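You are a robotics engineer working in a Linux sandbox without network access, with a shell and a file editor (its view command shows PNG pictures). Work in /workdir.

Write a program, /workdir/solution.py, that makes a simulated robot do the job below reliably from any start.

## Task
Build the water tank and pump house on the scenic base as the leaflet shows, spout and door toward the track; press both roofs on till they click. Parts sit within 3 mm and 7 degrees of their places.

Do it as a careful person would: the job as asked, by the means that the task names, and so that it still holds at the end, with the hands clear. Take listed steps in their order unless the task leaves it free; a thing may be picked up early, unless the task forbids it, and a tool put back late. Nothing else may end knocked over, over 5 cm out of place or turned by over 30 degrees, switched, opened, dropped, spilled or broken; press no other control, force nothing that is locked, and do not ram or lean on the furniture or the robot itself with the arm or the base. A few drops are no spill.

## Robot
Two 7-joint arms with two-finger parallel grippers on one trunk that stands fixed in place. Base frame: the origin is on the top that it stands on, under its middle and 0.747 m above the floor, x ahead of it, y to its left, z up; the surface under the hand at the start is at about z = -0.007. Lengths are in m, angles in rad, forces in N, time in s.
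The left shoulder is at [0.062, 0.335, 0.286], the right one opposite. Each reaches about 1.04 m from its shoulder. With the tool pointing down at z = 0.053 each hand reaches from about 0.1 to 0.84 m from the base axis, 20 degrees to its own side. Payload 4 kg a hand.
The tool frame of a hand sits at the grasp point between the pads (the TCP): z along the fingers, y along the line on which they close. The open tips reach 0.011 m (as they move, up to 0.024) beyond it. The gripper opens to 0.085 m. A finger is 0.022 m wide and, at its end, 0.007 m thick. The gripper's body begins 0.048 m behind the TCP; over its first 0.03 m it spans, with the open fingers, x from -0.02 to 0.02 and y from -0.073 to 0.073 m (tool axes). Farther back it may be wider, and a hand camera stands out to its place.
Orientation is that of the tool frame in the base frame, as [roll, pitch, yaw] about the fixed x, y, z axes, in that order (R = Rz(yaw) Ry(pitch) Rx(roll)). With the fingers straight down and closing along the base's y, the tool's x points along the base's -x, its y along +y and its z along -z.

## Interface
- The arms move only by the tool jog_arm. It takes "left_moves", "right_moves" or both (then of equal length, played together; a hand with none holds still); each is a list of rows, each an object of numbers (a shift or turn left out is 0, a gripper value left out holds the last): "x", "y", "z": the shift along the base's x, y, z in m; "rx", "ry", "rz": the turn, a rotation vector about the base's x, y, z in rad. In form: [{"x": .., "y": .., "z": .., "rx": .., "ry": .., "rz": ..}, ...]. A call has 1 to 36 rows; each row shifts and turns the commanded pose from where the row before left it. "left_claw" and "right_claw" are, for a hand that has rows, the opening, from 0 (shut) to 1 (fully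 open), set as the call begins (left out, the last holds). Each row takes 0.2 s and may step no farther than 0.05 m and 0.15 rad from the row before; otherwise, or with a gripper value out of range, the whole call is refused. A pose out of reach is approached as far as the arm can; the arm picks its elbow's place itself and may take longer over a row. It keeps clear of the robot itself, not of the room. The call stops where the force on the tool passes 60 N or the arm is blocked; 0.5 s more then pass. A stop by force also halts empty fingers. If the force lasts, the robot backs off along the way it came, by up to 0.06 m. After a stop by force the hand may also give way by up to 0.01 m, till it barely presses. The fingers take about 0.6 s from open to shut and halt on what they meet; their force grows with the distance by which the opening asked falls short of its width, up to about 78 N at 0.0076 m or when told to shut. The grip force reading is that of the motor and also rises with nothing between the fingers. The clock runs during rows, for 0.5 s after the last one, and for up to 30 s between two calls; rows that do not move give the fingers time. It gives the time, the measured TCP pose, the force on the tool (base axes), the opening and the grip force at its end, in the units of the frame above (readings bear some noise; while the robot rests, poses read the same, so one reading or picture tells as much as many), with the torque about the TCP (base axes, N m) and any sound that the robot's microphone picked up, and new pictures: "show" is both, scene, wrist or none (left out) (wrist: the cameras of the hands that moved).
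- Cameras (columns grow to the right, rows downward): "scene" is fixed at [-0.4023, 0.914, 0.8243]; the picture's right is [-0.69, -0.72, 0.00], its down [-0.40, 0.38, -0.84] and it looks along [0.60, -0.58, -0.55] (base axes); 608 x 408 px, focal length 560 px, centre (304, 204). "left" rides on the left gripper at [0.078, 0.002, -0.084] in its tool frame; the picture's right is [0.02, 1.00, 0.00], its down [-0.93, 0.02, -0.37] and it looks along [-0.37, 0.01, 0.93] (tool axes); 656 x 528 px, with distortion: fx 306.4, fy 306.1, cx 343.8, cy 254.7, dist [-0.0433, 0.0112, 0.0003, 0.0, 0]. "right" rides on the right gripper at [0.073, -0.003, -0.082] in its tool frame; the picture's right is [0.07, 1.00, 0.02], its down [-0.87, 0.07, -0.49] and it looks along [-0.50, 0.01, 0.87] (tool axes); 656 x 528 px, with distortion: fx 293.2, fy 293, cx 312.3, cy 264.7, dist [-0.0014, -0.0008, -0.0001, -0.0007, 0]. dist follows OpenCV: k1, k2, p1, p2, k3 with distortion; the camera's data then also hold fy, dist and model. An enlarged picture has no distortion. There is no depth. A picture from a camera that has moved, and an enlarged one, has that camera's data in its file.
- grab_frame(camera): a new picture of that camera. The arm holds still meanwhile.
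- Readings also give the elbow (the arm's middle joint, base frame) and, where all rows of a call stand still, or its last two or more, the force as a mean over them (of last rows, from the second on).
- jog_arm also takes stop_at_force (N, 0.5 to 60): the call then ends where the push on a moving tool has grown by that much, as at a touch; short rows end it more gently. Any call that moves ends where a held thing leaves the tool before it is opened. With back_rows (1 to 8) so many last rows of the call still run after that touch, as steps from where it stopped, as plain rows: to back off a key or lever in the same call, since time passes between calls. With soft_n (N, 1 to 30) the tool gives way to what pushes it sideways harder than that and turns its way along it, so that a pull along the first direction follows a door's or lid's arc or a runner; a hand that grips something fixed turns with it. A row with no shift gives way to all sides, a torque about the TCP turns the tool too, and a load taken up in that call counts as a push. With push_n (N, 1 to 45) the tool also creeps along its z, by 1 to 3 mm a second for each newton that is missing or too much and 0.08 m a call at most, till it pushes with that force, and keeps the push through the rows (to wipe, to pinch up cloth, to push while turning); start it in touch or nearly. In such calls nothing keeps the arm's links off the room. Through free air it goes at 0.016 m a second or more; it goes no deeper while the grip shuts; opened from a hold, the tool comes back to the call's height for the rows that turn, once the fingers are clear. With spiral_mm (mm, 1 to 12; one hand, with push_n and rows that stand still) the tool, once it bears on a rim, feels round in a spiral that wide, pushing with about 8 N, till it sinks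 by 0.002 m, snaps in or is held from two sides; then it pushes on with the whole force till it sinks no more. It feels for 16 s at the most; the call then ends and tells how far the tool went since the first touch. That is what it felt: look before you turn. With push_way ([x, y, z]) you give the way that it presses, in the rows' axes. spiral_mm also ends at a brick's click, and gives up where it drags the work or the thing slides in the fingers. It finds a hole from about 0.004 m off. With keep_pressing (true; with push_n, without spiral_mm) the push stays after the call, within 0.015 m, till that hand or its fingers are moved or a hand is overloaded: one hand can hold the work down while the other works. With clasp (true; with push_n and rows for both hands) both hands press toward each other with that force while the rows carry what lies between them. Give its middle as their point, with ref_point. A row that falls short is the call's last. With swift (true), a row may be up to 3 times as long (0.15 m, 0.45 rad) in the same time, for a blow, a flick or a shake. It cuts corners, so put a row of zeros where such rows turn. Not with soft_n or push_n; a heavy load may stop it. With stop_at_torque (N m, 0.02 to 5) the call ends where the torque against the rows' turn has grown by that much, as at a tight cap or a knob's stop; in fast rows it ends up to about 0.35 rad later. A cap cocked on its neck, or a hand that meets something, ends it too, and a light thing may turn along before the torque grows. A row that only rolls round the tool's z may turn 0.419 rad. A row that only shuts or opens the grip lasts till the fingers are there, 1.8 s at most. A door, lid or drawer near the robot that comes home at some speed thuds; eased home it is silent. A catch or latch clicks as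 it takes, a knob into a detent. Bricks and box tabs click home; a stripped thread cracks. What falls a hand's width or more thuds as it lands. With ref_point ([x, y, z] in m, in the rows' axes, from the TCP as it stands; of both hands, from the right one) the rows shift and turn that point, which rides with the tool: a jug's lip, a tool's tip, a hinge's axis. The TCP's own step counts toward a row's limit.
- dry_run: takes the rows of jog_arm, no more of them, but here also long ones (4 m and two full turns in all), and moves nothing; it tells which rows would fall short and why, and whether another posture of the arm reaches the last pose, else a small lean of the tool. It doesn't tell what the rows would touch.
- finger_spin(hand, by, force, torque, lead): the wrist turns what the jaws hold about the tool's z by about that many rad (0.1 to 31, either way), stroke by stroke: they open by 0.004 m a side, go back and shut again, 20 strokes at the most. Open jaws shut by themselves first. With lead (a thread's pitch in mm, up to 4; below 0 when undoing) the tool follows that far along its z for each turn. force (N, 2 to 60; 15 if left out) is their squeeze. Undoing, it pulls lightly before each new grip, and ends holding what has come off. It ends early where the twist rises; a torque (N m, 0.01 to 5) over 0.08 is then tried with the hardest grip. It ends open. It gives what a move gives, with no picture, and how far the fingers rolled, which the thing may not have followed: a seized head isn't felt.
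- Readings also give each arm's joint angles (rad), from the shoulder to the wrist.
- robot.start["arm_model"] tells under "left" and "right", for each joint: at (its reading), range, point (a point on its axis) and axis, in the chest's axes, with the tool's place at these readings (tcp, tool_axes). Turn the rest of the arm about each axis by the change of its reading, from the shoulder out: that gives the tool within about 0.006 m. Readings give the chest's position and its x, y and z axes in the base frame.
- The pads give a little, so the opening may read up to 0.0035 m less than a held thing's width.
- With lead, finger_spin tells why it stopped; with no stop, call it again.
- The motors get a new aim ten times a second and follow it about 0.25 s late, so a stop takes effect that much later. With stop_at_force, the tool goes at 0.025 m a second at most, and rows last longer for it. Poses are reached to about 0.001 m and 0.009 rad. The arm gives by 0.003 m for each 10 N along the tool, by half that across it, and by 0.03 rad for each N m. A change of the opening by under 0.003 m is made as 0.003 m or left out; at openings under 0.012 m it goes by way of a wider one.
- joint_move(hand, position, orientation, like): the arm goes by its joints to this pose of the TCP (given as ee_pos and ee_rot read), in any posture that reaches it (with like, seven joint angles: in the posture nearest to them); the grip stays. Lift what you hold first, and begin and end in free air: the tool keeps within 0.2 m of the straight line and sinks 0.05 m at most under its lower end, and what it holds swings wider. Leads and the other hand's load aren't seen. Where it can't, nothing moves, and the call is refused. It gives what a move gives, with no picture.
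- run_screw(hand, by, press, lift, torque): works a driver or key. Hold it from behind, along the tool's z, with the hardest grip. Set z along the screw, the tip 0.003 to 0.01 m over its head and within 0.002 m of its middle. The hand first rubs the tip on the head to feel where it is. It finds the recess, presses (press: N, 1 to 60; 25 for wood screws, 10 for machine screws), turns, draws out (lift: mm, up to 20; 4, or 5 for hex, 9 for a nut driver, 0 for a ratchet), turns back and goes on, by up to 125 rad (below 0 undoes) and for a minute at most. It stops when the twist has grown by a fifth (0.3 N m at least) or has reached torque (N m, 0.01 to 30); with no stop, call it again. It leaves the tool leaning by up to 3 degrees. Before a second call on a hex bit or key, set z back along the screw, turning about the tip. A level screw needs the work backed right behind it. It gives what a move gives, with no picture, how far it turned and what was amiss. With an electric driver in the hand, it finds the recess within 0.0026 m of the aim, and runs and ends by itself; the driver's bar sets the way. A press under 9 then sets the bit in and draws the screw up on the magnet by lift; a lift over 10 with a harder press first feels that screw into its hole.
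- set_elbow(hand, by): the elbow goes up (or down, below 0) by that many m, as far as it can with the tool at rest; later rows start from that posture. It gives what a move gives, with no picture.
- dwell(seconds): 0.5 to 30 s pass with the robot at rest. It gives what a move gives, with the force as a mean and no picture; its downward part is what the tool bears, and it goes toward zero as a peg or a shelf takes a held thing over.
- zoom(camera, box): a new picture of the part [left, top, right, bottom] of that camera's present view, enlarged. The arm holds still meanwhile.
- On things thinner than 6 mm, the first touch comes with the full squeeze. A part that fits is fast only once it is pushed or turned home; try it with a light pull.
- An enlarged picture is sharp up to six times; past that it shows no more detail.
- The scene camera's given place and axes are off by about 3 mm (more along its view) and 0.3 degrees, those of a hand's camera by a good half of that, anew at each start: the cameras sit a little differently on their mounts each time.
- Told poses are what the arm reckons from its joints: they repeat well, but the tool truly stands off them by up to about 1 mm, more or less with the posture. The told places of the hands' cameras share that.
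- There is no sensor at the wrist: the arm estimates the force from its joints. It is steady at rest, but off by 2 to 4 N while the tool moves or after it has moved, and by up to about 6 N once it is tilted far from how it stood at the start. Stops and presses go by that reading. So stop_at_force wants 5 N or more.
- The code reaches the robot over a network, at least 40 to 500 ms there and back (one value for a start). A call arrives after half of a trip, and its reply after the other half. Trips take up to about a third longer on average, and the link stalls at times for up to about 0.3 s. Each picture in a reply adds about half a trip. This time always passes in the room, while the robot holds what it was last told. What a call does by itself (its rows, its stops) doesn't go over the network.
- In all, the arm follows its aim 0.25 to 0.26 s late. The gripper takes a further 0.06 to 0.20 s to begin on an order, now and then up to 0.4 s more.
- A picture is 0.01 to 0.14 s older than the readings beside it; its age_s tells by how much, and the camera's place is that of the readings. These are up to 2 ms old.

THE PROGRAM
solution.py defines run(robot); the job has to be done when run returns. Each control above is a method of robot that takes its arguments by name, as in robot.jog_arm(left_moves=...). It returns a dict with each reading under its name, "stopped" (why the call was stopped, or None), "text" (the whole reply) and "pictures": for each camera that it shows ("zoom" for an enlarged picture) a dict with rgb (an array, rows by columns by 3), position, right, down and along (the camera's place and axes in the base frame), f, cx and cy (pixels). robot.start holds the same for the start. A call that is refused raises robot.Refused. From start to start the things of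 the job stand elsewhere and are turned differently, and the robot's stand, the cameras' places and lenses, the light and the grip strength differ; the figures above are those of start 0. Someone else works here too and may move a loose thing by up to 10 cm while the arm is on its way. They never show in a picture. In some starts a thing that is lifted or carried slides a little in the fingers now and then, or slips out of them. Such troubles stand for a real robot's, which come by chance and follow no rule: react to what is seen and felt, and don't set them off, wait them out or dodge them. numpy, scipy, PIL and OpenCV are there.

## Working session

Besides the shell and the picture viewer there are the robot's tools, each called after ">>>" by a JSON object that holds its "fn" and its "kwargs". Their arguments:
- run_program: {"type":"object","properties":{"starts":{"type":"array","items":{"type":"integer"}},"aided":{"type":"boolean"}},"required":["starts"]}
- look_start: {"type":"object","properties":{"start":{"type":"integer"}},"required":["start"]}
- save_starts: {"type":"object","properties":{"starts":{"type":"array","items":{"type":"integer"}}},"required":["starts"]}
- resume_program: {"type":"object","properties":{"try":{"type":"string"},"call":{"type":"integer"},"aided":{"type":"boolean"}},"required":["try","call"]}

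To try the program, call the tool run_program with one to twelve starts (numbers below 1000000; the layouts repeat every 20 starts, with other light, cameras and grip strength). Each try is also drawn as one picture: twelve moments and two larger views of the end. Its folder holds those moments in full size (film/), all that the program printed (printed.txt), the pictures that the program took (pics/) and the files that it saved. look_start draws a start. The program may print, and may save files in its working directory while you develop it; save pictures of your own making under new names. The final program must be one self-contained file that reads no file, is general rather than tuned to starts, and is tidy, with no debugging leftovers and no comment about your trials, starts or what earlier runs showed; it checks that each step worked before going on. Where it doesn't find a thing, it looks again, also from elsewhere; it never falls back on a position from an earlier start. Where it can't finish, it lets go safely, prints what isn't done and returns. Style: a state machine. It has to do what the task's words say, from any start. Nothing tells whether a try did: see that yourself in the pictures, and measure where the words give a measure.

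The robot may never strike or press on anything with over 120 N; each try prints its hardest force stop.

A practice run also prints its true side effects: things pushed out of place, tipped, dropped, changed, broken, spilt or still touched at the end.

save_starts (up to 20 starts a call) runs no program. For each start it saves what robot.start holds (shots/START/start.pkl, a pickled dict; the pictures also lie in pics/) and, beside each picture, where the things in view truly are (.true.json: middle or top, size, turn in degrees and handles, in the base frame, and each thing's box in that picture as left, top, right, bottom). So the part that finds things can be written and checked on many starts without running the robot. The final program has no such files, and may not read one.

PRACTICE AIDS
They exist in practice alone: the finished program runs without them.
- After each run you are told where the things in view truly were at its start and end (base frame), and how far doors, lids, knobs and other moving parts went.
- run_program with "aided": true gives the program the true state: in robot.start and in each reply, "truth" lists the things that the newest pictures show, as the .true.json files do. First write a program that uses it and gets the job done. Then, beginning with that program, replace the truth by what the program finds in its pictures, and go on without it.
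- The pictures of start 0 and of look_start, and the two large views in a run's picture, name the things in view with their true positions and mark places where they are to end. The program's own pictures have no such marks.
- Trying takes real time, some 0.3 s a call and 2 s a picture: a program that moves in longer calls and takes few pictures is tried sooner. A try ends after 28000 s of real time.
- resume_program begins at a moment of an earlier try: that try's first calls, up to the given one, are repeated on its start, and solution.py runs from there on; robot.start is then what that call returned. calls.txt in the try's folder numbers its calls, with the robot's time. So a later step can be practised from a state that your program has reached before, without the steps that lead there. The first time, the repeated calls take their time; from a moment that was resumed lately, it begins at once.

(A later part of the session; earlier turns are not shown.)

```bash
cd /workdir; ls dev dev/src; wc -l dev/src/*
```

```text
dev:
bench.py
bench2.py
bs.py
build.py
cal_base.py
cal_parts.py
common.py
dv.py
ed.py
enderr.py
fallen.py
fsum.py
lad.py
lads.py
mock.py
mock0.py
mont.py
moved.py
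odd.py
ortho.py
params.py
plantest.py
poses.py
prep.py
py
replan.py
rv.py
scales.json
snapload.py
sol.py
src
t1.py
t2.py
t3.py
t4.py
t5.py
t6.py
t7.py
t8.py
t9.py
texts.txt
x1.py
xlib.py

dev/src:
a_geometry.py
b_kit.py
c_vision.py
d_search.py
e_arm.py
f_scene.py
g_plan.py
h_build.py
z_debug.py
   255 dev/src/a_geometry.py
   235 dev/src/b_kit.py
   196 dev/src/c_vision.py
   249 dev/src/d_search.py
   203 dev/src/e_arm.py
   318 dev/src/f_scene.py
   274 dev/src/g_plan.py
   561 dev/src/h_build.py
    83 dev/src/z_debug.py
  2374 total
```

```bash
cd /workdir/dev; cat src/h_build.py
```

```text
from src.g_plan import *  # DEV


# ---------------------------------------------------------------------------------------------
# The state machine
# ---------------------------------------------------------------------------------------------

SQUEEZE, HOVER, SAFE_HEIGHT = 5 * MM, 4 * MM, 0.18
TOUCH, HARDEST_PRESS = 8.0, 46.0
PATIENCE = 10


class State(Enum):
    PREPARE = auto()
    CHOOSE = auto()
    SURVEY = auto()
    INSPECT = auto()
    PLAN = auto()
    MAKE_ROOM = auto()
    SHOVE = auto()
    TAKE = auto()
    HAND_OVER = auto()
    CARRY = auto()
    ALIGN = auto()
    INSERT = auto()
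    PRESS = auto()
    RELEASE = auto()
    CHECK = auto()
    PLUMB = auto()
    STRAIGHTEN = auto()
    SET_DOWN = auto()
    RECOVER = auto()
    FINISH = auto()
    END = auto()


class Build:
    """Each state has a method of its name, which does the state's work and returns the next state."""

    def __init__(self, robot):
        self.arms = [Arm(robot, "left"), Arm(robot, "right")]
        self.scene = Scene()
        self.steps = list(STEPS)
        self.worker = self.arms[0]
        self.part = self.chosen = self.grip = self.resting = None
        self.setbacks = 0
        self.may_lean = False

    def run(self, state=State.PREPARE):
        while state is not State.END:
            log_state(self, state)  # LOG
            try:
                state = getattr(self, state.name.lower())()
            except Setback as setback:
                print(f"{state.name.lower()}: {setback}")
                self.setbacks += 1
                state = State.RECOVER

    # Helpers

    @property
    def step(self):
        return self.steps[0]

    @property
    def seat(self):
        return self.scene.seat(self.step)

    @property
    def hover(self):
        return self.step.depth * MM * self.scene.scale + HOVER

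    @property
    def helper(self):
        return self.other(self.worker)

    def other(self, arm):
        return self.arms[arm is self.arms[0]]

    def arms_by_side(self, place):
        return sorted(self.arms, key=lambda arm: -arm.side * place[1])

    def held(self):
        """The part in the worker's fingers, where it is now."""
        self.part.body = self.part.body.at(self.worker.pose @ inverse(self.grip.tool))
        return self.part.body

    def load_of(self, arm):
        return self.held() if self.grip and arm is self.worker else None

    def state_with_part(self):
        if self.chosen.aside:
            return State.SET_DOWN
        return State.HAND_OVER if self.chosen.meeting is not None and self.worker is self.chosen.arm else State.CARRY

    def still_holds(self):
        return abs(self.worker.opening - self.grip.width) < 2.5 * MM

    def height(self):
        return self.held().pose[2, 3] - self.seat.pose[2, 3]

    def over_seat(self, height):
        """The tool pose that holds the part at a height over its seat."""
        return shifted(self.seat.pose @ self.grip.tool, height * Z)

    def obstacles_for(self, arm, hands=()):
        if self.grip:
            self.held()
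        own_load = [self.part] if self.grip and arm is self.worker else []
        return self.scene.obstacles(*own_load, hands=[self.other(arm).hand, *hands])

    def travel(self, arm, goal):
        if norm(goal[:3, 3] - arm.pose[:3, 3]) < 5 * MM and norm(turn_between(arm.pose, goal)) < 0.05:
            return
        way = find_way(arm, goal, self.obstacles_for(arm), self.load_of(arm))
        if way is None:
            raise Setback("there is no clear way")
        self.glide(arm, way[0])
        for pose in way[1:]:
            arm.swing_to(pose)
        self.glide(arm, goal)

    @staticmethod
    def glide(arm, goal, least=3 * MM):
        """A straight move on which nothing should be touched."""
        if norm(goal[:3, 3] - arm.pose[:3, 3]) > least and not arm.line_to(goal, stop_at_force=1.5 * TOUCH):
            raise Setback(arm.reply["stopped"])

    def park(self, arm):
        self.travel(arm, shifted(spin(Z, -arm.side * np.pi / 2) @ DOWN, (0.36, 0.02 + 0.38 * arm.side, 0.28)))

    def go_to_see(self, arm, points, distance, elevations, eyes=(), hands=(), sweep=np.pi):
        if arm.opening < FULL_OPENING - 3 * MM:
            arm.open_to(FULL_OPENING)
        for pose in viewpoints(arm, points, distance, elevations, self.obstacles_for(arm, hands), eyes, sweep)[:5]:
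            try:
                self.travel(arm, pose)
                return arm.rest()
            except Setback as setback:
                print(f"viewpoint: {setback}")
        raise Setback("there is no free viewpoint")

    def views_of_patch(self, number):
        middle = PATCHES[number]
        arm = self.helper if self.grip else self.arms_by_side(middle)[0]
        self.park(self.other(arm))
        square, views = np.c_[CORNERS, np.zeros(4)] * PATCH_HALF / 2, []
        for _ in range(3):
            self.go_to_see(arm, middle + square + 0.03 * Z, 0.39, (1.05,), [view.eye for view in views])
            views += [arm.look(middle + tile + square, 15 * MM) for tile in square]
        return views

    def views_of_walls(self):
        views = []
        for arm, heading in zip((*self.arms, self.arms[1]), np.add((0.4, -0.55, -1.4), RANDOM.uniform(-0.1, 0.1))):
            self.travel(arm, shifted(spin(Z, heading) @ spin(Y, -0.4) @ DOWN, (0.38, 0.03 + 0.3 * arm.side, 0.36)))
            arm.rest()
            views.append(arm.look(arm.hand.corners, 1.0))
        return views

    def find_leaflet(self):
        """The leaflet is only in the way; till it is found, the arms keep out of the back of the table."""
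        arm, scene = self.helper if self.grip else self.arms[0], self.scene
        self.park(self.other(arm))
        ahead = np.array([0.49, 0.0, 0.12])
        self.go_to_see(arm, ahead[None], 0.33, (0.7, 0.85), [ahead + Y])
        sighting = scene.seek_leaflet([arm.look(scene.base.body.corners, 1.0)])
        scene.leaflet.body = sighting.body if sighting.quality > FAINT else None

    def find_lost_things(self):
        scene, views = self.scene, functools.cache(self.views_of_patch)
        if not scene.base.body and scene.find(scene.base, views).quality <= FAINT:
            raise Setback("the base was not found")
        if not scene.leaflet.body:
            self.find_leaflet()
        for board in scene.boards:
            if not board.body:
                scene.find(board, views)
        scene.find_parts(views)

    def views_from_both(self, points, margin):
        own, side = [arm.look(points, margin) for arm in (self.worker, self.helper)]
        side.screens += own.screens
        return [own, side]

    def views_of_seat(self, body):
        """Pictures from both hands of a body and of what it is to sit on, made to agree on the latter."""
        views = self.views_from_both(np.r_[body.corners, self.scene.seat(step_under(self.step)).corners], 5 * MM)
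        if not self.scene.register(self.step, views):
            raise Setback(f"the {self.step.on.name} did not show where expected")
        return views

    def measure_grip(self, views):
        skew = 0.004 if self.grip.width < 6 * MM else 0.025
        leeway = Leeway((3, 1, 3), (skew, 0.08, skew), axes=self.worker.pose[:3, :3])
        sighting = self.scene.sight(self.part, self.held().placing, leeway, views)
        if sighting.quality < FAINT or not self.still_holds():
            raise Setback(f"the {self.part.kind.name} is not in the fingers as expected")
        self.part.body = sighting.body
        self.grip.tool = inverse(sighting.body.pose) @ self.worker.pose

    def sits_in_place(self):
        """Whether the part shows in its seat.  It cannot sit too low, and a roof that clicked is home."""
        try:
            views = self.views_of_seat(self.seat)
        except Setback:
            return False
        sighting = self.scene.sight(self.part, self.seat.placing, Leeway(1.5, 0.04), views)
        self.part.body = turned_to_mark(self.part.kind.mark, sighting.body, views, loyalty=0.2).body
        shift, turn = self.part.body.middle - self.seat.middle, turn_between(self.seat.pose, self.part.body.pose)
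        log_check(self, sighting, shift, turn)  # LOG
        miss = norm(np.maximum(shift, (-1, -1, 0)))
        return sighting.quality > FAINT and miss < (3 if self.step.clicks else 2) * MM and norm(turn) < np.radians(5)

    def grasp(self, arm, grip, leeway):
        """Comes up to the part, aims by a last look, and shuts the fingers on it."""
        part, tool = self.part, self.part.body.pose @ grip.tool
        arm.misses.append(tool)
        if self.obstacles_for(arm).clearance(hand_at(backed(tool), arm.opening), 2 * ROOMY) < 2 * ROOMY:
            arm.open_to(grip.opening)
        self.travel(arm, backed(tool))
        arm.rest()
        sighting = self.scene.sight(part, part.body.placing, leeway, [arm.look(part.body.corners)])
        if sighting.quality < FAINT:
            raise Setback(f"the {part.kind.name} is no longer where it was")
        part.body, tool = sighting.body, sighting.body.pose @ grip.tool
        arm.open_to(grip.opening)
        self.glide(arm, backed(tool, 20 * MM))
        arm.line_to(tool, pace=2.5 * MM, stop_at_force=TOUCH)
        if norm(arm.pose[:3, 3] - tool[:3, 3]) < 4 * MM:
            arm.open_to(grip.width - SQUEEZE)
            arm.rest()
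        if abs(arm.opening - grip.width) > 2 * MM:
            self.let_go(arm, grip.opening)
            raise Setback(f"the fingers missed the {part.kind.name}")
        arm.misses.pop()

    @staticmethod
    def let_go(arm, opening):
        arm.open_to(opening)
        arm.line_to(backed(arm.pose), pace=8 * MM)

    def lower_and_let_go(self):
        """Lowers the held part till it bears on whatever is under it."""
        while (drop := self.held().corners[:, 2].min() - self.scene.table) > 0:
            goal = shifted(self.worker.pose, -min(drop + 7 * MM, 50 * MM) * Z)
            if not self.worker.line_to(goal, pace=1.5 * MM, stop_at_force=TOUCH):
                break
        self.held()
        opening, self.grip = self.grip.opening, None
        self.let_go(self.worker, opening)

    # States

    def prepare(self):
        """Draws the hands up and back from what has not been seen yet, and calibrates their cameras."""
        for arm in self.arms:
            x, _, z = arm.pose[:3, 3]
            arm.line_to(shifted(arm.pose, (min(0.44 - x, 0), 0, 0.36 - z)))
        for arm in reversed(self.arms):
            self.park(arm)
            arm.calibrate()
        return State.SURVEY

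    def choose(self):
        """Takes up the next step, with the nearest part of its kind."""
        if not self.steps or self.setbacks >= PATIENCE:
            return State.FINISH
        parts = [part for part in self.scene.parts if part.kind is self.step.kind and not part.seated_by]
        if not self.scene.base.body or not any(part.body for part in parts):
            return State.SURVEY
        if self.grip:
            return self.state_with_part()
        if self.may_lean and self.setbacks < 3:
            return State.PLUMB
        self.part = min((part for part in parts if part.body),
                        key=lambda part: norm(part.body.middle - self.seat.middle))
        return State.INSPECT

    def survey(self):
        """Looks for the room's walls, and for all the things that have no known place."""
        scene = self.scene
        if scene.walls is UNSEEN_WALLS and not self.grip:
            scene.walls = find_walls(self.views_of_walls())
        self.find_lost_things()
        if not any(part.body for part in scene.parts if part.kind is self.step.kind and not part.seated_by):
            raise Setback(f"the {self.step.kind.name} was not found")
        return State.CHOOSE

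    def inspect(self):
        """Looks closely at the part and its neighbours from two sides, or more till all is certain."""
        part, mark, close = self.part, self.part.kind.mark, []
        self.worker = self.arms_by_side(part.body.middle)[0]
        self.park(self.helper)
        for elevations in ((0.8, 1.0), (1.0, 1.2), (1.2, 1.4), (0.9, 1.1)):
            self.go_to_see(self.worker, part.body.spread(40), 0.24, elevations, [view.eye for view in close])
            close.append(self.worker.look(part.body.corners, 35 * MM))
            if len(close) > 1:
                sighting = self.scene.examine(part, part.body, close)
                certain = sighting.quality > CLEAR and part.kind.turn_apart(part.body, sighting.body) < 0.3
                part.body = sighting.body
                if certain and (not mark or turned_to_mark(mark, part.body, close).quality > mark.needed):
                    break
        if sighting.quality < FAIR:
            part.lose()
            raise Setback(f"the {part.kind.name} is not where it seemed to be")
        if not self.scene.identify(part, close):
            raise Setback(f"what seemed to be the {self.step.kind.name} is the {part.kind.name}")
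        if not self.scene.refresh([*close, self.worker.look(part.body.corners, 0.15)], part):
            self.find_lost_things()
        return State.PLAN

    def plan(self):
        """Picks the arm and the grip.  A part that seems to be sunk into the ground really lies on it."""
        part, corners = self.part, self.part.body.corners
        body = part.body.at(shifted(part.body.pose, Z * max(0, *self.scene.ground(corners) - corners[:, 2])))
        may_put_aside = (body.pose[2, 2] > 0.9 or self.setbacks > 2) and not (self.chosen and self.chosen.aside)
        self.chosen = best_plan(self.arms_by_side(body.middle), part.kind, body, self.seat,
                                self.scene.obstacles(part), may_put_aside)
        self.chosen and log_plan(self)  # LOG
        return State.TAKE if self.chosen else State.MAKE_ROOM

    def make_room(self):
        """Sets out to put aside a loose neighbour of a part that the fingers cannot get at."""
        gaps = {part: part.body.gap(self.part.body.cloud).min() for part in self.scene.loose_parts(self.part)}
        for part in sorted((part for part in gaps if gaps[part] < 20 * MM), key=gaps.get):
            source = Station(self.worker, part.kind, part.body, self.scene.obstacles(part), TAKING_GAPS)
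            if plan := plan_aside(source, None, WORST_COST):
                self.part, self.chosen = part, plan
                log_plan(self)  # LOG
                return State.TAKE
        return State.SHOVE

    def shove(self):
        """Shifts a part that the fingers cannot get at by a little, with their tips."""
        arm, shove = self.worker, find_shove(self.worker, self.part.body, self.scene.obstacles(self.part))
        if not shove:
            raise Setback(f"there is no room to grip the {self.part.kind.name}")
        tool, stroke = shove
        arm.open_to(0)
        self.travel(arm, backed(tool))
        arm.line_to(tool, pace=2.5 * MM, stop_at_force=TOUCH)
        arm.line_to(shifted(arm.pose, stroke), pace=2.5 * MM, stop_at_force=TOUCH)
        self.glide(arm, backed(shifted(arm.pose, -stroke / 4)))
        self.setbacks += 1
        return State.CHOOSE

    def take(self):
        self.worker = self.chosen.arm
        self.park(self.helper)
        self.grasp(self.worker, self.chosen.grip, Leeway((2, 2, 0.4), (0.005, 0.005, 0.02)))
        self.grip, self.resting = self.chosen.grip, self.part.body
        self.glide(self.worker, shifted(self.worker.pose, 40 * MM * Z))
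        return self.state_with_part()

    def hand_over(self):
        """Passes a part that could not be taken the right way round to the other hand."""
        giver, taker, part = self.worker, self.helper, self.part
        self.travel(giver, self.chosen.meeting @ self.grip.tool)
        self.go_to_see(taker, self.held().spread(40), 0.24, (0.2, 0.5, 0.8), [giver.eye])
        giver.rest()
        self.measure_grip(self.views_from_both(part.body.corners, 15 * MM))
        source = Station(taker, part.kind, part.body, self.scene.obstacles(part, hands=[giver.hand]),
                         TAKING_GAPS, in_air=True)
        plan = plan_direct(source, Station(taker, part.kind, self.seat, self.scene.obstacles(part), LEAVING_GAPS))
        if not plan:
            raise Setback(f"there is no room for the other hand on the {part.kind.name}")
        self.travel(taker, backed(part.body.pose @ plan.grip.tool, 2 * STANDOFF))
        self.glide(taker, backed(taker.pose, -STANDOFF))
        try:
            self.grasp(taker, plan.grip, Leeway(1, 0.01))
            opening, self.worker, self.grip, self.resting = self.grip.opening, taker, plan.grip, self.seat
            self.let_go(giver, opening)
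        finally:
            self.glide(self.helper, backed(self.helper.pose))
        self.park(giver)
        return State.CARRY

    def carry(self):
        """Brings the part high over its seat, and the other hand to where it can watch."""
        scene, worker = self.scene, self.worker
        grip = Station(worker, self.part.kind, self.seat, scene.obstacles(self.part), LEAVING_GAPS).adapt(self.grip)
        if not grip:
            return State.SET_DOWN
        self.grip, self.resting = grip, self.seat
        self.park(self.helper)
        top = max(thing.body.corners[:, 2].max() for thing in scene.things if thing.seated_by or thing is scene.base)
        self.travel(worker, self.over_seat(top + 20 * MM - self.seat.pose[2, 3]))
        entering = self.seat.at(shifted(self.seat.pose, self.step.depth * MM * Z))
        points = np.r_[entering.spread(40), scene.seat(step_under(self.step)).spread(30) + MM * Z]
        hands = [hand_at(backed(self.over_seat(0), back), grip.opening, fine=True) for back in (0, STANDOFF)]
        self.go_to_see(self.helper, points, 0.29, (0.45, 0.6, 0.8), [(self.over_seat(0) @ worker.mount)[:3, 3]],
                       hands, sweep=1.1)
        worker.rest()
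        own, side = worker.look(self.held().corners, 15 * MM), self.helper.look(points, 1.0)
        side.screens += own.screens
        if not scene.follow(scene.base, [side]):
            scene.base.lose()
            raise Setback("the base has been moved")
        self.measure_grip([own, side])
        return State.ALIGN

    def align(self):
        """Holds the part just over its seat, and corrects its pose by what both cameras show."""
        self.glide(self.worker, self.over_seat(max(self.hover, self.height())))
        self.glide(self.worker, self.over_seat(self.hover))
        for _ in range(4):
            self.worker.rest()
            self.measure_grip(self.views_of_seat(self.held()))
            miss = norm(self.part.body.corners - self.seat.corners - self.hover * Z).max()
            note(f"miss {miss / MM:.1f}")  # LOG
            if miss > 12 * MM:
                break
            self.glide(self.worker, self.over_seat(self.hover), least=0.0)
            if miss < 2.5 * MM:
                return State.INSERT
        raise Setback(f"the {self.part.kind.name} would not line up with its seat")

    def insert(self):
        """Lowers the part into its seat, and feels for the way in if it bears on the rim."""
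        allowed = (0.7 if self.step.clicks else 0.4) * self.step.depth * MM
        self.worker.heard_click = False
        self.worker.line_to(self.over_seat(-MM), pace=1.3 * MM, stop_at_force=TOUCH)
        note(f"short {self.height() / MM:.1f}")  # LOG
        if not self.still_holds():
            raise Setback(f"the {self.part.kind.name} slipped out of the fingers")
        if self.height() > allowed:
            self.worker.jog([np.zeros(6)] * 2, push_n=TOUCH, push_way=[0, 0, -1], spiral_mm=2.0)
            note(f"spiral {self.height() / MM:.1f}")  # LOG
        if self.height() > allowed:
            for height in (self.hover, self.hover + HOVER):
                self.worker.line_to(self.over_seat(height), pace=2.5 * MM)
            raise Setback(f"the {self.part.kind.name} caught on the way in")
        return State.PRESS if self.step.clicks else State.RELEASE

    def press(self):
        """Presses a roof down till it clicks, and eases off again.

        The arm gives sideways too, which would rock the tower.  So it goes by nudges that keep it on its line.
        """
        arm, start, pressed = self.worker, self.worker.pose, 0.0
        while not arm.heard_click and arm.force[2] < HARDEST_PRESS and pressed < 30 * MM:
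            arm.nudge(-1.3 * MM, start)
            pressed += 1.3 * MM
        strain = pressed - start[2, 3] + arm.pose[2, 3]
        for rise in (*np.diff(span(0, strain, 1.5 * MM)), 0.0):
            arm.nudge(rise, start)
        note(f"press {strain / MM:.1f} {self.height() / MM:.1f} {(arm.pose - start)[:2, 3] / MM}")  # LOG
        if not arm.heard_click:
            raise Setback(f"the {self.part.kind.name} did not click")
        return State.RELEASE

    def release(self):
        opening, self.grip = self.grip.opening, None
        self.part.body = self.seat
        self.let_go(self.worker, opening)
        return State.CHECK

    def check(self):
        """Looks whether the part sits in its place, and from elsewhere if it does not seem to."""
        self.worker.open_to(max(self.worker.opening, 50 * MM))
        self.worker.rest()
        if not self.sits_in_place():
            for arm in (self.worker, self.helper):
                self.go_to_see(arm, self.seat.spread(40), 0.26, (0.6, 0.8), [self.other(arm).eye], sweep=1.1)
            if not self.sits_in_place():
                raise Setback(f"the {self.part.kind.name} does not sit in its place")
        self.part.seated_by, self.part.body = self.step, self.seat
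        self.may_lean |= self.steps.pop(0).clicks
        self.setbacks = 0
        return State.CHOOSE

    def plumb(self):
        """Measures how far the tower leans, as its frames can rock in their sockets."""
        scene, roof, tank = self.scene, self.scene.part_of(ROUND_ROOF), self.scene.part_of(TANK)
        points = np.r_[scene.seat(SITES[0]).spread(30), tank.body.spread(20), roof.body.spread(10)]
        self.park(self.arms[1])
        for arm in self.arms:
            self.go_to_see(arm, points, 0.28, (0.5, 0.7), [tank.body.outward(X)], sweep=1.3)
        views = self.views_from_both(points, 20 * MM)
        if not scene.register(STEPS[0], views):
            scene.base.lose()
            raise Setback("the tank footings did not show where expected")
        sighting = scene.sight(tank, tank.body.placing, Leeway((6, 1.5, 0.6), axes=tank.body.pose[:3, :3]), views)
        if sighting.quality < FAINT:
            raise Setback("the water tank did not show where expected")
        lean = (sighting.body.middle - tank.body.middle) @ tank.body.pose[:3, 0]
        note(f"lean {lean / MM:.1f}")  # LOG
        if abs(lean) < 2 * MM:
            self.may_lean, self.setbacks = False, 0
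            return State.CHOOSE
        self.part, roof.body = roof, roof.body.at(roof.body.pose @ pose_of(lean * X))
        return State.STRAIGHTEN

    def straighten(self):
        """Sets a leaning tower upright by its roof."""
        roof, upright = self.part, self.scene.seat(self.part.seated_by)
        self.worker = self.arms[0]
        self.park(self.helper)
        grips = Station(self.worker, roof.kind, roof.body, self.scene.obstacles(roof), TAKING_GAPS).choices(1, 10)
        if not grips:
            raise Setback("there is no room to grip the leaning tower")
        self.grasp(self.worker, grips[0], Leeway((2, 2, 0.4)))
        self.worker.line_to(shifted(self.worker.pose, (upright.middle - roof.body.middle) * [1, 1, 0]),
                            pace=MM, stop_at_force=TOUCH)
        self.let_go(self.worker, grips[0].opening)
        roof.body = upright
        self.setbacks += 1
        return State.CHOOSE

    def set_down(self):
        """Lays the held part on a free spot of the table, to be taken anew."""
        self.park(self.helper)
        tool = free_spot(self.worker, self.resting, self.grip, self.obstacles_for(self.worker))
        if tool is None:
            raise Setback(f"there is no free spot for the {self.part.kind.name}")
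        self.travel(self.worker, shifted(tool, 25 * MM * Z))
        self.lower_and_let_go()
        self.setbacks += 1
        return State.CHOOSE

    def recover(self):
        """Lifts the hands clear.  A dropped part is sought anew, and so are all if setbacks go on."""
        self.worker.rest()
        if self.grip and not self.still_holds():
            self.held()
            self.part.lose()
            self.grip = None
        for part in self.scene.parts:
            if part.body and not (self.grip or part.seated_by) and self.setbacks % 4 == 0:
                part.lose()
        for arm in (self.worker, self.helper):
            rise = SAFE_HEIGHT - (self.load_of(arm) or arm.hand).corners[:, 2].min()
            if rise > 3 * MM:
                arm.line_to(shifted(arm.pose, rise * Z), pace=8 * MM)
        if self.grip and self.setbacks in (PATIENCE // 2, PATIENCE):
            return State.SET_DOWN
        if self.setbacks >= PATIENCE:
            return State.FINISH
        if not all(arm.calibrated for arm in self.arms):
            return State.PREPARE
        return State.CHOOSE if all(thing.body for thing in self.scene.things) else State.SURVEY

    def finish(self):
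        if self.grip:
            self.lower_and_let_go()
        for arm in self.arms:
            try:
                self.park(arm)
            except Setback as setback:
                print(f"parking: {setback}")
        undone = [step.kind.name for step in self.steps] + ["setting the tower upright"] * self.may_lean
        if undone:
            print("Not done:", ", ".join(undone))
        else:
            print("The water tank and the pump house are built.")
        return State.END


def run(robot):
    Build(robot).run()
```

```bash
cd /workdir/dev; cat src/g_plan.py; cat build.py ed.py
```

```text
from src.f_scene import *  # DEV


# ---------------------------------------------------------------------------------------------
# Planning grips, viewpoints and ways.  Costs count like millimetres of clearance given up.
# ---------------------------------------------------------------------------------------------

ROOMY, TIGHTEST, GIVE = 4 * MM, 0.3 * MM, 2 * MM
TAKING_GAPS = ((6 * MM, 0.0), (4 * MM, 0.3), (2.5 * MM, 0.6))
LEAVING_GAPS = ((2.5 * MM, 0.0),)
HANDOVER_COST, ASIDE_COST, MISS_COST, WORST_COST = 3.0, 10.0, 4.0, 45.0


@dataclass
class Grip:
    """The tool's pose in a part's frame, with the fingers shut to `width` and opened to `opening`."""
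    tool: np.ndarray
    width: float
    cost: float
    opening: float = FULL_OPENING


@dataclass
class Plan:
    """An arm takes a part: to seat it, to hold it in a `meeting` pose for the other arm, or to put it `aside`."""
    arm: Arm
    grip: Grip
    cost: float
    meeting: np.ndarray = None
    aside: bool = False


@functools.cache
def grips_on(kind, scale):
    grips = []
    depths, offsets = ((7, 0), (4.8, 1), (3.2, 2.5)), ((0, 0), (5, 1), (-5, 1), (8, 5), (-8, 5))
    for pinch, side, angle in itertools.product(kind.pinches, (1, -1), np.radians(range(0, 360, 15))):
        across, width = side * pinch.axis, pinch.width * MM * scale
        ahead = carry(spin(across, angle), Y if across[2] else -Z)
        middle = pose_of(np.multiply(pinch.point, MM * scale), np.c_[np.cross(across, ahead), across, ahead])
        grips += [Grip(middle @ pose_of((offset * MM, 0, depth * MM - fingertip(width))), width,
                       pinch.cost + shallow + aside)
                  for depth, shallow in depths for offset, aside in offsets]
    return grips


def lean_cost(upward):
    """The cost of a hand's lean, from the upward part of the tool's z."""
    lean = np.arccos(np.clip(-upward, -1, 1))
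    return 2 * lean + 2 * lean ** 2


class Station:
    """A part at a place where an arm is to take it or to leave it."""

    def __init__(self, arm, kind, body, obstacles, gaps, in_air=False):
        self.arm, self.kind, self.body, self.obstacles, self.gaps = arm, kind, body, obstacles, gaps
        self.in_air = in_air
        self.itself, self.neighbours = Obstacles([body]), Obstacles(obstacles.loose)
        self.grips = grips_on(kind, body.scale)
        self.turns = np.array(kind.symmetries)
        upward = np.array([grip.tool[:3, 2] for grip in self.grips]) @ (body.pose @ self.turns)[:, 2, :3].T
        self.least_costs = self.lean_cost(upward.min(1))

    def lean_cost(self, upward):
        return 0.1 * lean_cost(upward) if self.in_air else np.where(upward < -0.45, lean_cost(upward), np.inf)

    def adapt(self, grip):
        """The cheapest of a grip's symmetric twins, with an opening and its cost here; None if none will do."""
        best = None
        for cost, k in sorted((self.effort(grip, turn), k) for k, turn in enumerate(self.turns)):
            for gap, narrow in self.gaps:
                if cost + narrow < (best.cost if best else np.inf):
                    twin = Grip(self.turns[k] @ grip.tool, grip.width, cost + narrow, grip.width + 2 * gap)
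                    twin.cost += self.crowding(twin)
                    if twin.cost < (best.cost if best else np.inf):
                        best = twin
        return best

    def effort(self, grip, turn):
        tool = self.body.pose @ turn @ grip.tool
        cost = float(self.lean_cost(tool[2, 2]))
        for pose in (shifted(tool, 0.05 * Z), backed(tool), tool):
            if cost == np.inf or (joints := self.arm.posture(pose)) is None:
                return np.inf
        misses = sum(norm(tool[:3, 3] - missed[:3, 3]) < 12 * MM and norm(turn_between(tool, missed)) < 0.4
                     for missed in self.arm.misses)
        across = max(0, -0.2 - self.arm.side * tool[1, 3])
        return cost + MISS_COST * misses + 60 * across + 0.04 * joints[6] ** 2 + 5 * max(0, abs(joints[6]) - 2.5)

    def crowding(self, grip):
        """The cost of passing close to things.  As the arm gives, the tips may just touch what is under them."""
        tool = self.body.pose @ grip.tool
        backs = [-tool[:3, 2] * back for back in (GIVE, 15 * MM, 35 * MM)]
        ups = [] if self.in_air or tool[2, 2] < -0.99 else [Z * up * MM for up in (10, 25)]
        shut_gap, gap = self.obstacles.clearance(hand_at(shifted(tool, backs[0]), grip.width), ROOMY), ROOMY
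        for by in backs + ups:
            if min(shut_gap, gap) >= TIGHTEST:
                gap = self.obstacles.clearance(hand_at(shifted(tool, by), grip.opening), gap)
        if min(shut_gap, gap) < TIGHTEST or self.itself.clearance(hand_at(tool, grip.opening), ROOMY) < 1.2 * MM:
            return np.inf
        arrivals = (hand_at(shifted(backed(tool), up * Z), grip.opening) for up in (60 * MM, 0))
        if all(self.obstacles.clearance(hand, 2 * ROOMY) < 2 * ROOMY for hand in arrivals):
            return np.inf
        loose_gap = self.neighbours.clearance(hand_at(tool, grip.opening), ROOMY)
        hidden = self.obstacles.hidden_share((tool @ self.arm.mount)[:3, 3], self.body.spread(12))
        return (np.subtract(ROOMY, (gap, shut_gap, loose_gap)) / MM) ** 2 @ (0.4, 0.2, 2.0) + 0.5 * hidden

    def choices(self, count, ceiling):
        """The cheapest few grips that will do."""
        bounds = self.least_costs + [grip.cost for grip in self.grips]
        adapted = (replace(twin, cost=twin.cost + self.grips[k].cost) for k in np.argsort(bounds)
                   if bounds[k] < ceiling and (twin := self.adapt(self.grips[k])))
        return list(itertools.islice((grip for grip in adapted if grip.cost < ceiling), count))


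def plan_direct(source, seat, ceiling=WORST_COST):
    """The cheapest grip with which one arm both takes and seats a part."""
    best, bounds = None, source.least_costs + seat.least_costs + [grip.cost for grip in source.grips]
    for k in np.argsort(bounds):
        if bounds[k] >= ceiling:
            break
        grip = source.grips[k]
        if (leaving := seat.adapt(grip)) and (taking := source.adapt(grip)):
            cost = grip.cost + taking.cost + leaving.cost
            if cost < ceiling:
                best, ceiling = Plan(source.arm, taking, cost), cost - 0.3
    return best


def plan_handover(source, seat, ceiling):
    """A grip for one arm, and a pose in which it leaves room for a grip with which the other seats the part."""
    givers = source.choices(40, ceiling - HANDOVER_COST)
    takers = [replace(grip, tool=turn @ grip.tool) for grip in seat.choices(40 * bool(givers), ceiling)
              for turn in seat.turns[::max(1, len(seat.turns) // 4)]]
    hands = [Obstacles([hand_at(giver.tool, opening, fine=True) for opening in (giver.width, giver.opening)])
             for giver in givers]
    pairs = [(HANDOVER_COST + giver.cost + taker.cost, giver, hand, taker)
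             for giver, hand in zip(givers, hands) for taker in takers]
    best = None
    for cost, giver, hand, taker in sorted(pairs, key=lambda pair: pair[0]):
        gap, needed = 2 * ROOMY, max(2 * MM, 2 * ROOMY - 2 * (ceiling - cost) * MM)
        for back, wider in ((0, 8), (0, 0), (15, 8)):
            if gap > needed:
                gap = hand.clearance(hand_at(backed(taker.tool, back * MM), taker.width + wider * MM), gap)
        if gap > needed:
            meeting = meeting_pose(source.body, ((source.arm, giver), (seat.arm, taker)), source.obstacles)
            if meeting is not None:
                best = Plan(source.arm, giver, cost + 0.5 * (2 * ROOMY - gap) / MM, meeting)
                ceiling = best.cost - 0.3
    return best


def plan_aside(source, _, ceiling):
    """A grip with which a part can at least be put where it is easier to take."""
    plans = [Plan(source.arm, grip, grip.cost + ASIDE_COST, aside=True)
             for grip in source.choices(20, ceiling - ASIDE_COST)]
    return min(plans, key=lambda plan: plan.cost, default=None)


def best_plan(arms, kind, body, seat, obstacles, may_put_aside):
    """The cheapest way to begin with a part; the first arm is the nearer one."""
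    near, far = [Station(arm, kind, body, obstacles, TAKING_GAPS) for arm in arms]
    near_seat, far_seat = [Station(arm, kind, seat, obstacles, LEAVING_GAPS) for arm in arms]
    ways = [(plan_direct, near, near_seat), (plan_direct, far, far_seat),
            (plan_handover, near, far_seat), (plan_handover, far, near_seat),
            (plan_aside, near, None), (plan_aside, far, None)]
    best = None
    for planner, source, goal in ways:
        if planner is not plan_aside or not best or may_put_aside:
            best = planner(source, goal, best.cost - 1 if best else WORST_COST) or best
    return best


def meeting_pose(body, holds, obstacles):
    """A pose of a part in the air in which two arms, each from its own side, can hold it with ease."""
    def ease(pose):
        tools = [(arm, pose @ grip.tool) for arm, grip in holds]
        return sum(-arm.side * tool[1, 2] - 0.5 * tool[2, 2] for arm, tool in tools)

    poses = [pose_of(MEETING_PLACE - turn @ body.shape.middle, turn)
             for turn in Rotation.random(600, random_state=RANDOM).as_matrix()]
    for pose in sorted(poses, key=ease, reverse=True)[:100]:
        hands = [(arm, backed(pose @ grip.tool, back)) for arm, grip in holds for back in (0, 2 * STANDOFF)]
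        if (all(arm.posture(tool, spare=0.15) is not None for arm, tool in hands)
                and all(obstacles.clearance(hand_at(tool, FULL_OPENING), 0.02) >= 0.02 for _, tool in hands)):
            return pose
    return None


def viewpoints(arm, points, distance, elevations, obstacles, eyes, sweep):
    """Tool poses for looking at some points, the best first: a free sight from elsewhere than other eyes.

    The arm looks from its own side, or from up to `sweep` rad round from there.
    """
    target, rated = points.mean(0), []
    bearings = np.arange(RANDOM.uniform(0, 0.25) - sweep, sweep, 0.25) + arm.side * np.pi / 2
    for bearing, elevation in grid(bearings, elevations):
        for farther, aside in itertools.product((0, 0.05, 0.1), (0.25, -0.15)):
            pose = arm.viewpoint(target, bearing, elevation, distance + farther, aside)
            joints = arm.posture(pose)
            if joints is not None and obstacles.clearance(hand_at(pose, FULL_OPENING), 0.035) >= 0.035:
                eye = (pose @ arm.mount)[:3, 3]
                apart = min([abs(np.sin(bearing - np.arctan2(*(other - target)[1::-1]))) for other in eyes], default=0)
                across = max(0, 0.15 - arm.side * carry(pose, -HAND * Z)[1])
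                effort = 0.05 * norm(joints - arm.joints) + 2 * across + 2 * farther - 0.3 * aside
                rated.append((effort + 2 * obstacles.hidden_share(eye, points) - 2 * apart, pose))
                break
    return [pose for _, pose in sorted(rated, key=lambda entry: entry[0])]


def free_spot(arm, body, grip, obstacles):
    """A tool pose that rests a held body on the open table, within easy reach; or None."""
    around, handy = Obstacles(obstacles.bodies, walls=obstacles.walls), np.array([0.4, 0.25 * arm.side])
    height = obstacles.table + body.pose[2, 3] - body.corners[:, 2].min()
    places = sorted(handy + RANDOM.uniform(-0.25, 0.25, (400, 2)), key=lambda place: norm(place - handy))
    for room, place, turn in itertools.product((75 * MM, 45 * MM, 20 * MM), places, (0, 1, -1)):
        there = body.at(shifted(spin(Z, turn) @ pose_of(turn=body.pose[:3, :3]), (*place, height)))
        tool = there.pose @ grip.tool
        hands = hand_at(tool, grip.opening), hand_at(backed(tool), FULL_OPENING)
        if (norm(place - arm.shoulder[:2]) > 0.29
                and all(arm.posture(shifted(hand.pose, rise * Z)) is not None for hand in hands for rise in (0, 0.06))
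                and around.clearance(there, room) >= room
                and all(around.clearance(hand, 20 * MM) >= 20 * MM for hand in hands)):
            return tool
    return None


def find_shove(arm, body, obstacles):
    """A tool pose and a stroke by which the shut fingers shove a body along the ground, where there is room."""
    itself, rated = Obstacles([body]), []
    foot = np.r_[body.middle[:2], body.corners[:, 2].min() + 0.5 * MM]
    for x, y, roll, pitch, yaw, heading in RANDOM.uniform(-1, 1, (4000, 6)):
        turn = pose_of(turn=(0.4 * roll, 0.4 * pitch, 0)) @ spin(Z, np.pi * yaw) @ DOWN
        tip = min(hand_at(turn, 0).corners, key=lambda corner: corner[2])
        tool = shifted(turn, foot + np.multiply((x, y, 0), body.radius + 20 * MM) - tip)
        stroke = carry(spin(Z, np.pi * heading), 16 * MM * X)
        if (all(arm.posture(pose) is not None for pose in (tool, backed(tool), shifted(tool, stroke)))
                and itself.clearance(hand_at(tool, 0), ROOMY) > 2 * MM
                and itself.clearance(hand_at(shifted(tool, stroke / 2), 0), ROOMY) < 0):
            poses = [backed(tool), *(shifted(tool, share * stroke + ROOMY * Z) for share in (0, 0.5, 1))]
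            room = min(obstacles.clearance(hand_at(pose, 0), ROOMY) for pose in poses)
            ahead = obstacles.clearance(body.at(shifted(body.pose, stroke / 2 + ROOMY * Z)), ROOMY)
            rated += [(room + ahead, tool, stroke)] * int(room > 2.5 * MM)
    return max(rated, key=lambda entry: entry[0])[1:] if rated else None


def find_way(arm, goal, obstacles, load=None):
    """Poses to swing through from over the arm's pose to over the goal, no higher than need be; or None."""
    start = arm.pose
    movers = [hand_at(start, arm.opening)] + [load] * bool(load)

    def free(pose, room):
        return all(obstacles.clearance(body.at(pose @ inverse(start) @ body.pose), room) >= room for body in movers)

    def clear(first, last, room):
        postures = np.linspace(first, last, 3 + int(np.abs(last - first) @ [20, 20, 15, 15, 10, 10, 4]))
        return all(free(arm.pose_at(joints), room) for joints in RANDOM.permutation(postures))

    def raised(pose, level):
        return shifted(pose, Z * max(0, level - pose[2, 3]))

    ceiling = min(next((level for level in np.arange(pose[2, 3], 0.42, 0.015)
                        if not free(raised(pose, level + 0.015), 2 * MM)), 0.42) for pose in (start, goal))
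    places = RANDOM.uniform((0.3, 0.15, 0.2), (0.5, 0.45, 0.36), (12, 3)) * [1, arm.side, 1]
    detours = [[shifted(spin(Z, RANDOM.uniform(1.5, 4.8)) @ DOWN, place)] for place in places]
    for room, detour in itertools.product((15 * MM, 6 * MM), [[]] + detours):
        for level in np.arange(min(start[2, 3], goal[2, 3]), ceiling + MM, 0.045 if detour else 0.015):
            way = [raised(start, level), *detour, raised(goal, level)]
            postures = [arm.joints if level <= start[2, 3] else arm.posture(way[0]), *map(arm.posture, way[1:])]
            if (all(joints is not None for joints in postures)
                    and all(clear(*pair, room) for pair in itertools.pairwise(postures))):
                return way
    return None
"""build.py [final] [key=value ...] [snap=runs/X/s/N_STATE.pkl] [hook=file.py]: concatenate src to ../solution.py. '# DEV' lines are always dropped, '# LOG' lines are dropped in final."""
import sys,glob,re,base64,os
args=sys.argv[1:]; final='final' in args
files=sorted(glob.glob('src/[a-y]_*.py'))+([] if final else ['src/z_debug.py'])
out=''
for f in files:
    t=''.join(l for l in open(f) if not l.rstrip().endswith('# DEV') and not(final and l.rstrip().endswith('# LOG')))
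    out+=t.strip('\n')+'\n\n\n'
cfg=''
for k,v in (a.split('=',1) for a in args if '=' in a):
    if k=='snap': cfg+=f"CFG['snap']={base64.b64encode(open(v,'rb').read())!r};CFG['call']={os.path.basename(v).split('_')[0]}\n"
    elif k=='hook': cfg+=open(v).read()+"\nCFG['hook']=hook\n"
    else: cfg+=f"CFG[{k!r}]={v}\n"
out=out.replace('#CFG#\n',cfg)
open('../solution.py','w').write(out.rstrip()+'\n'); compile(out,'s','exec'); print(out.count('\n'),'lines')
if not final: open('sol.py','w').write(out)
def sub(p,a,b):
    import glob
    p=glob.glob(f'/workdir/dev/src/{p}_*.py')[0] if len(p)==1 else p
    t=open(p).read(); assert t.count(a)==1,(p,t.count(a),a); open(p,'w').write(t.replace(a,b))
def between(p,a,b,new):
    """replace from the start of a up to (not including) b"""
    import glob
    p=glob.glob(f'/workdir/dev/src/{p}_*.py')[0] if len(p)==1 else p
    t=open(p).read(); assert t.count(a)==1,(p,t.count(a),a); i=t.index(a); j=t.index(b,i+len(a)) if b else len(t); open(p,'w').write(t[:i]+new+t[j:])
```

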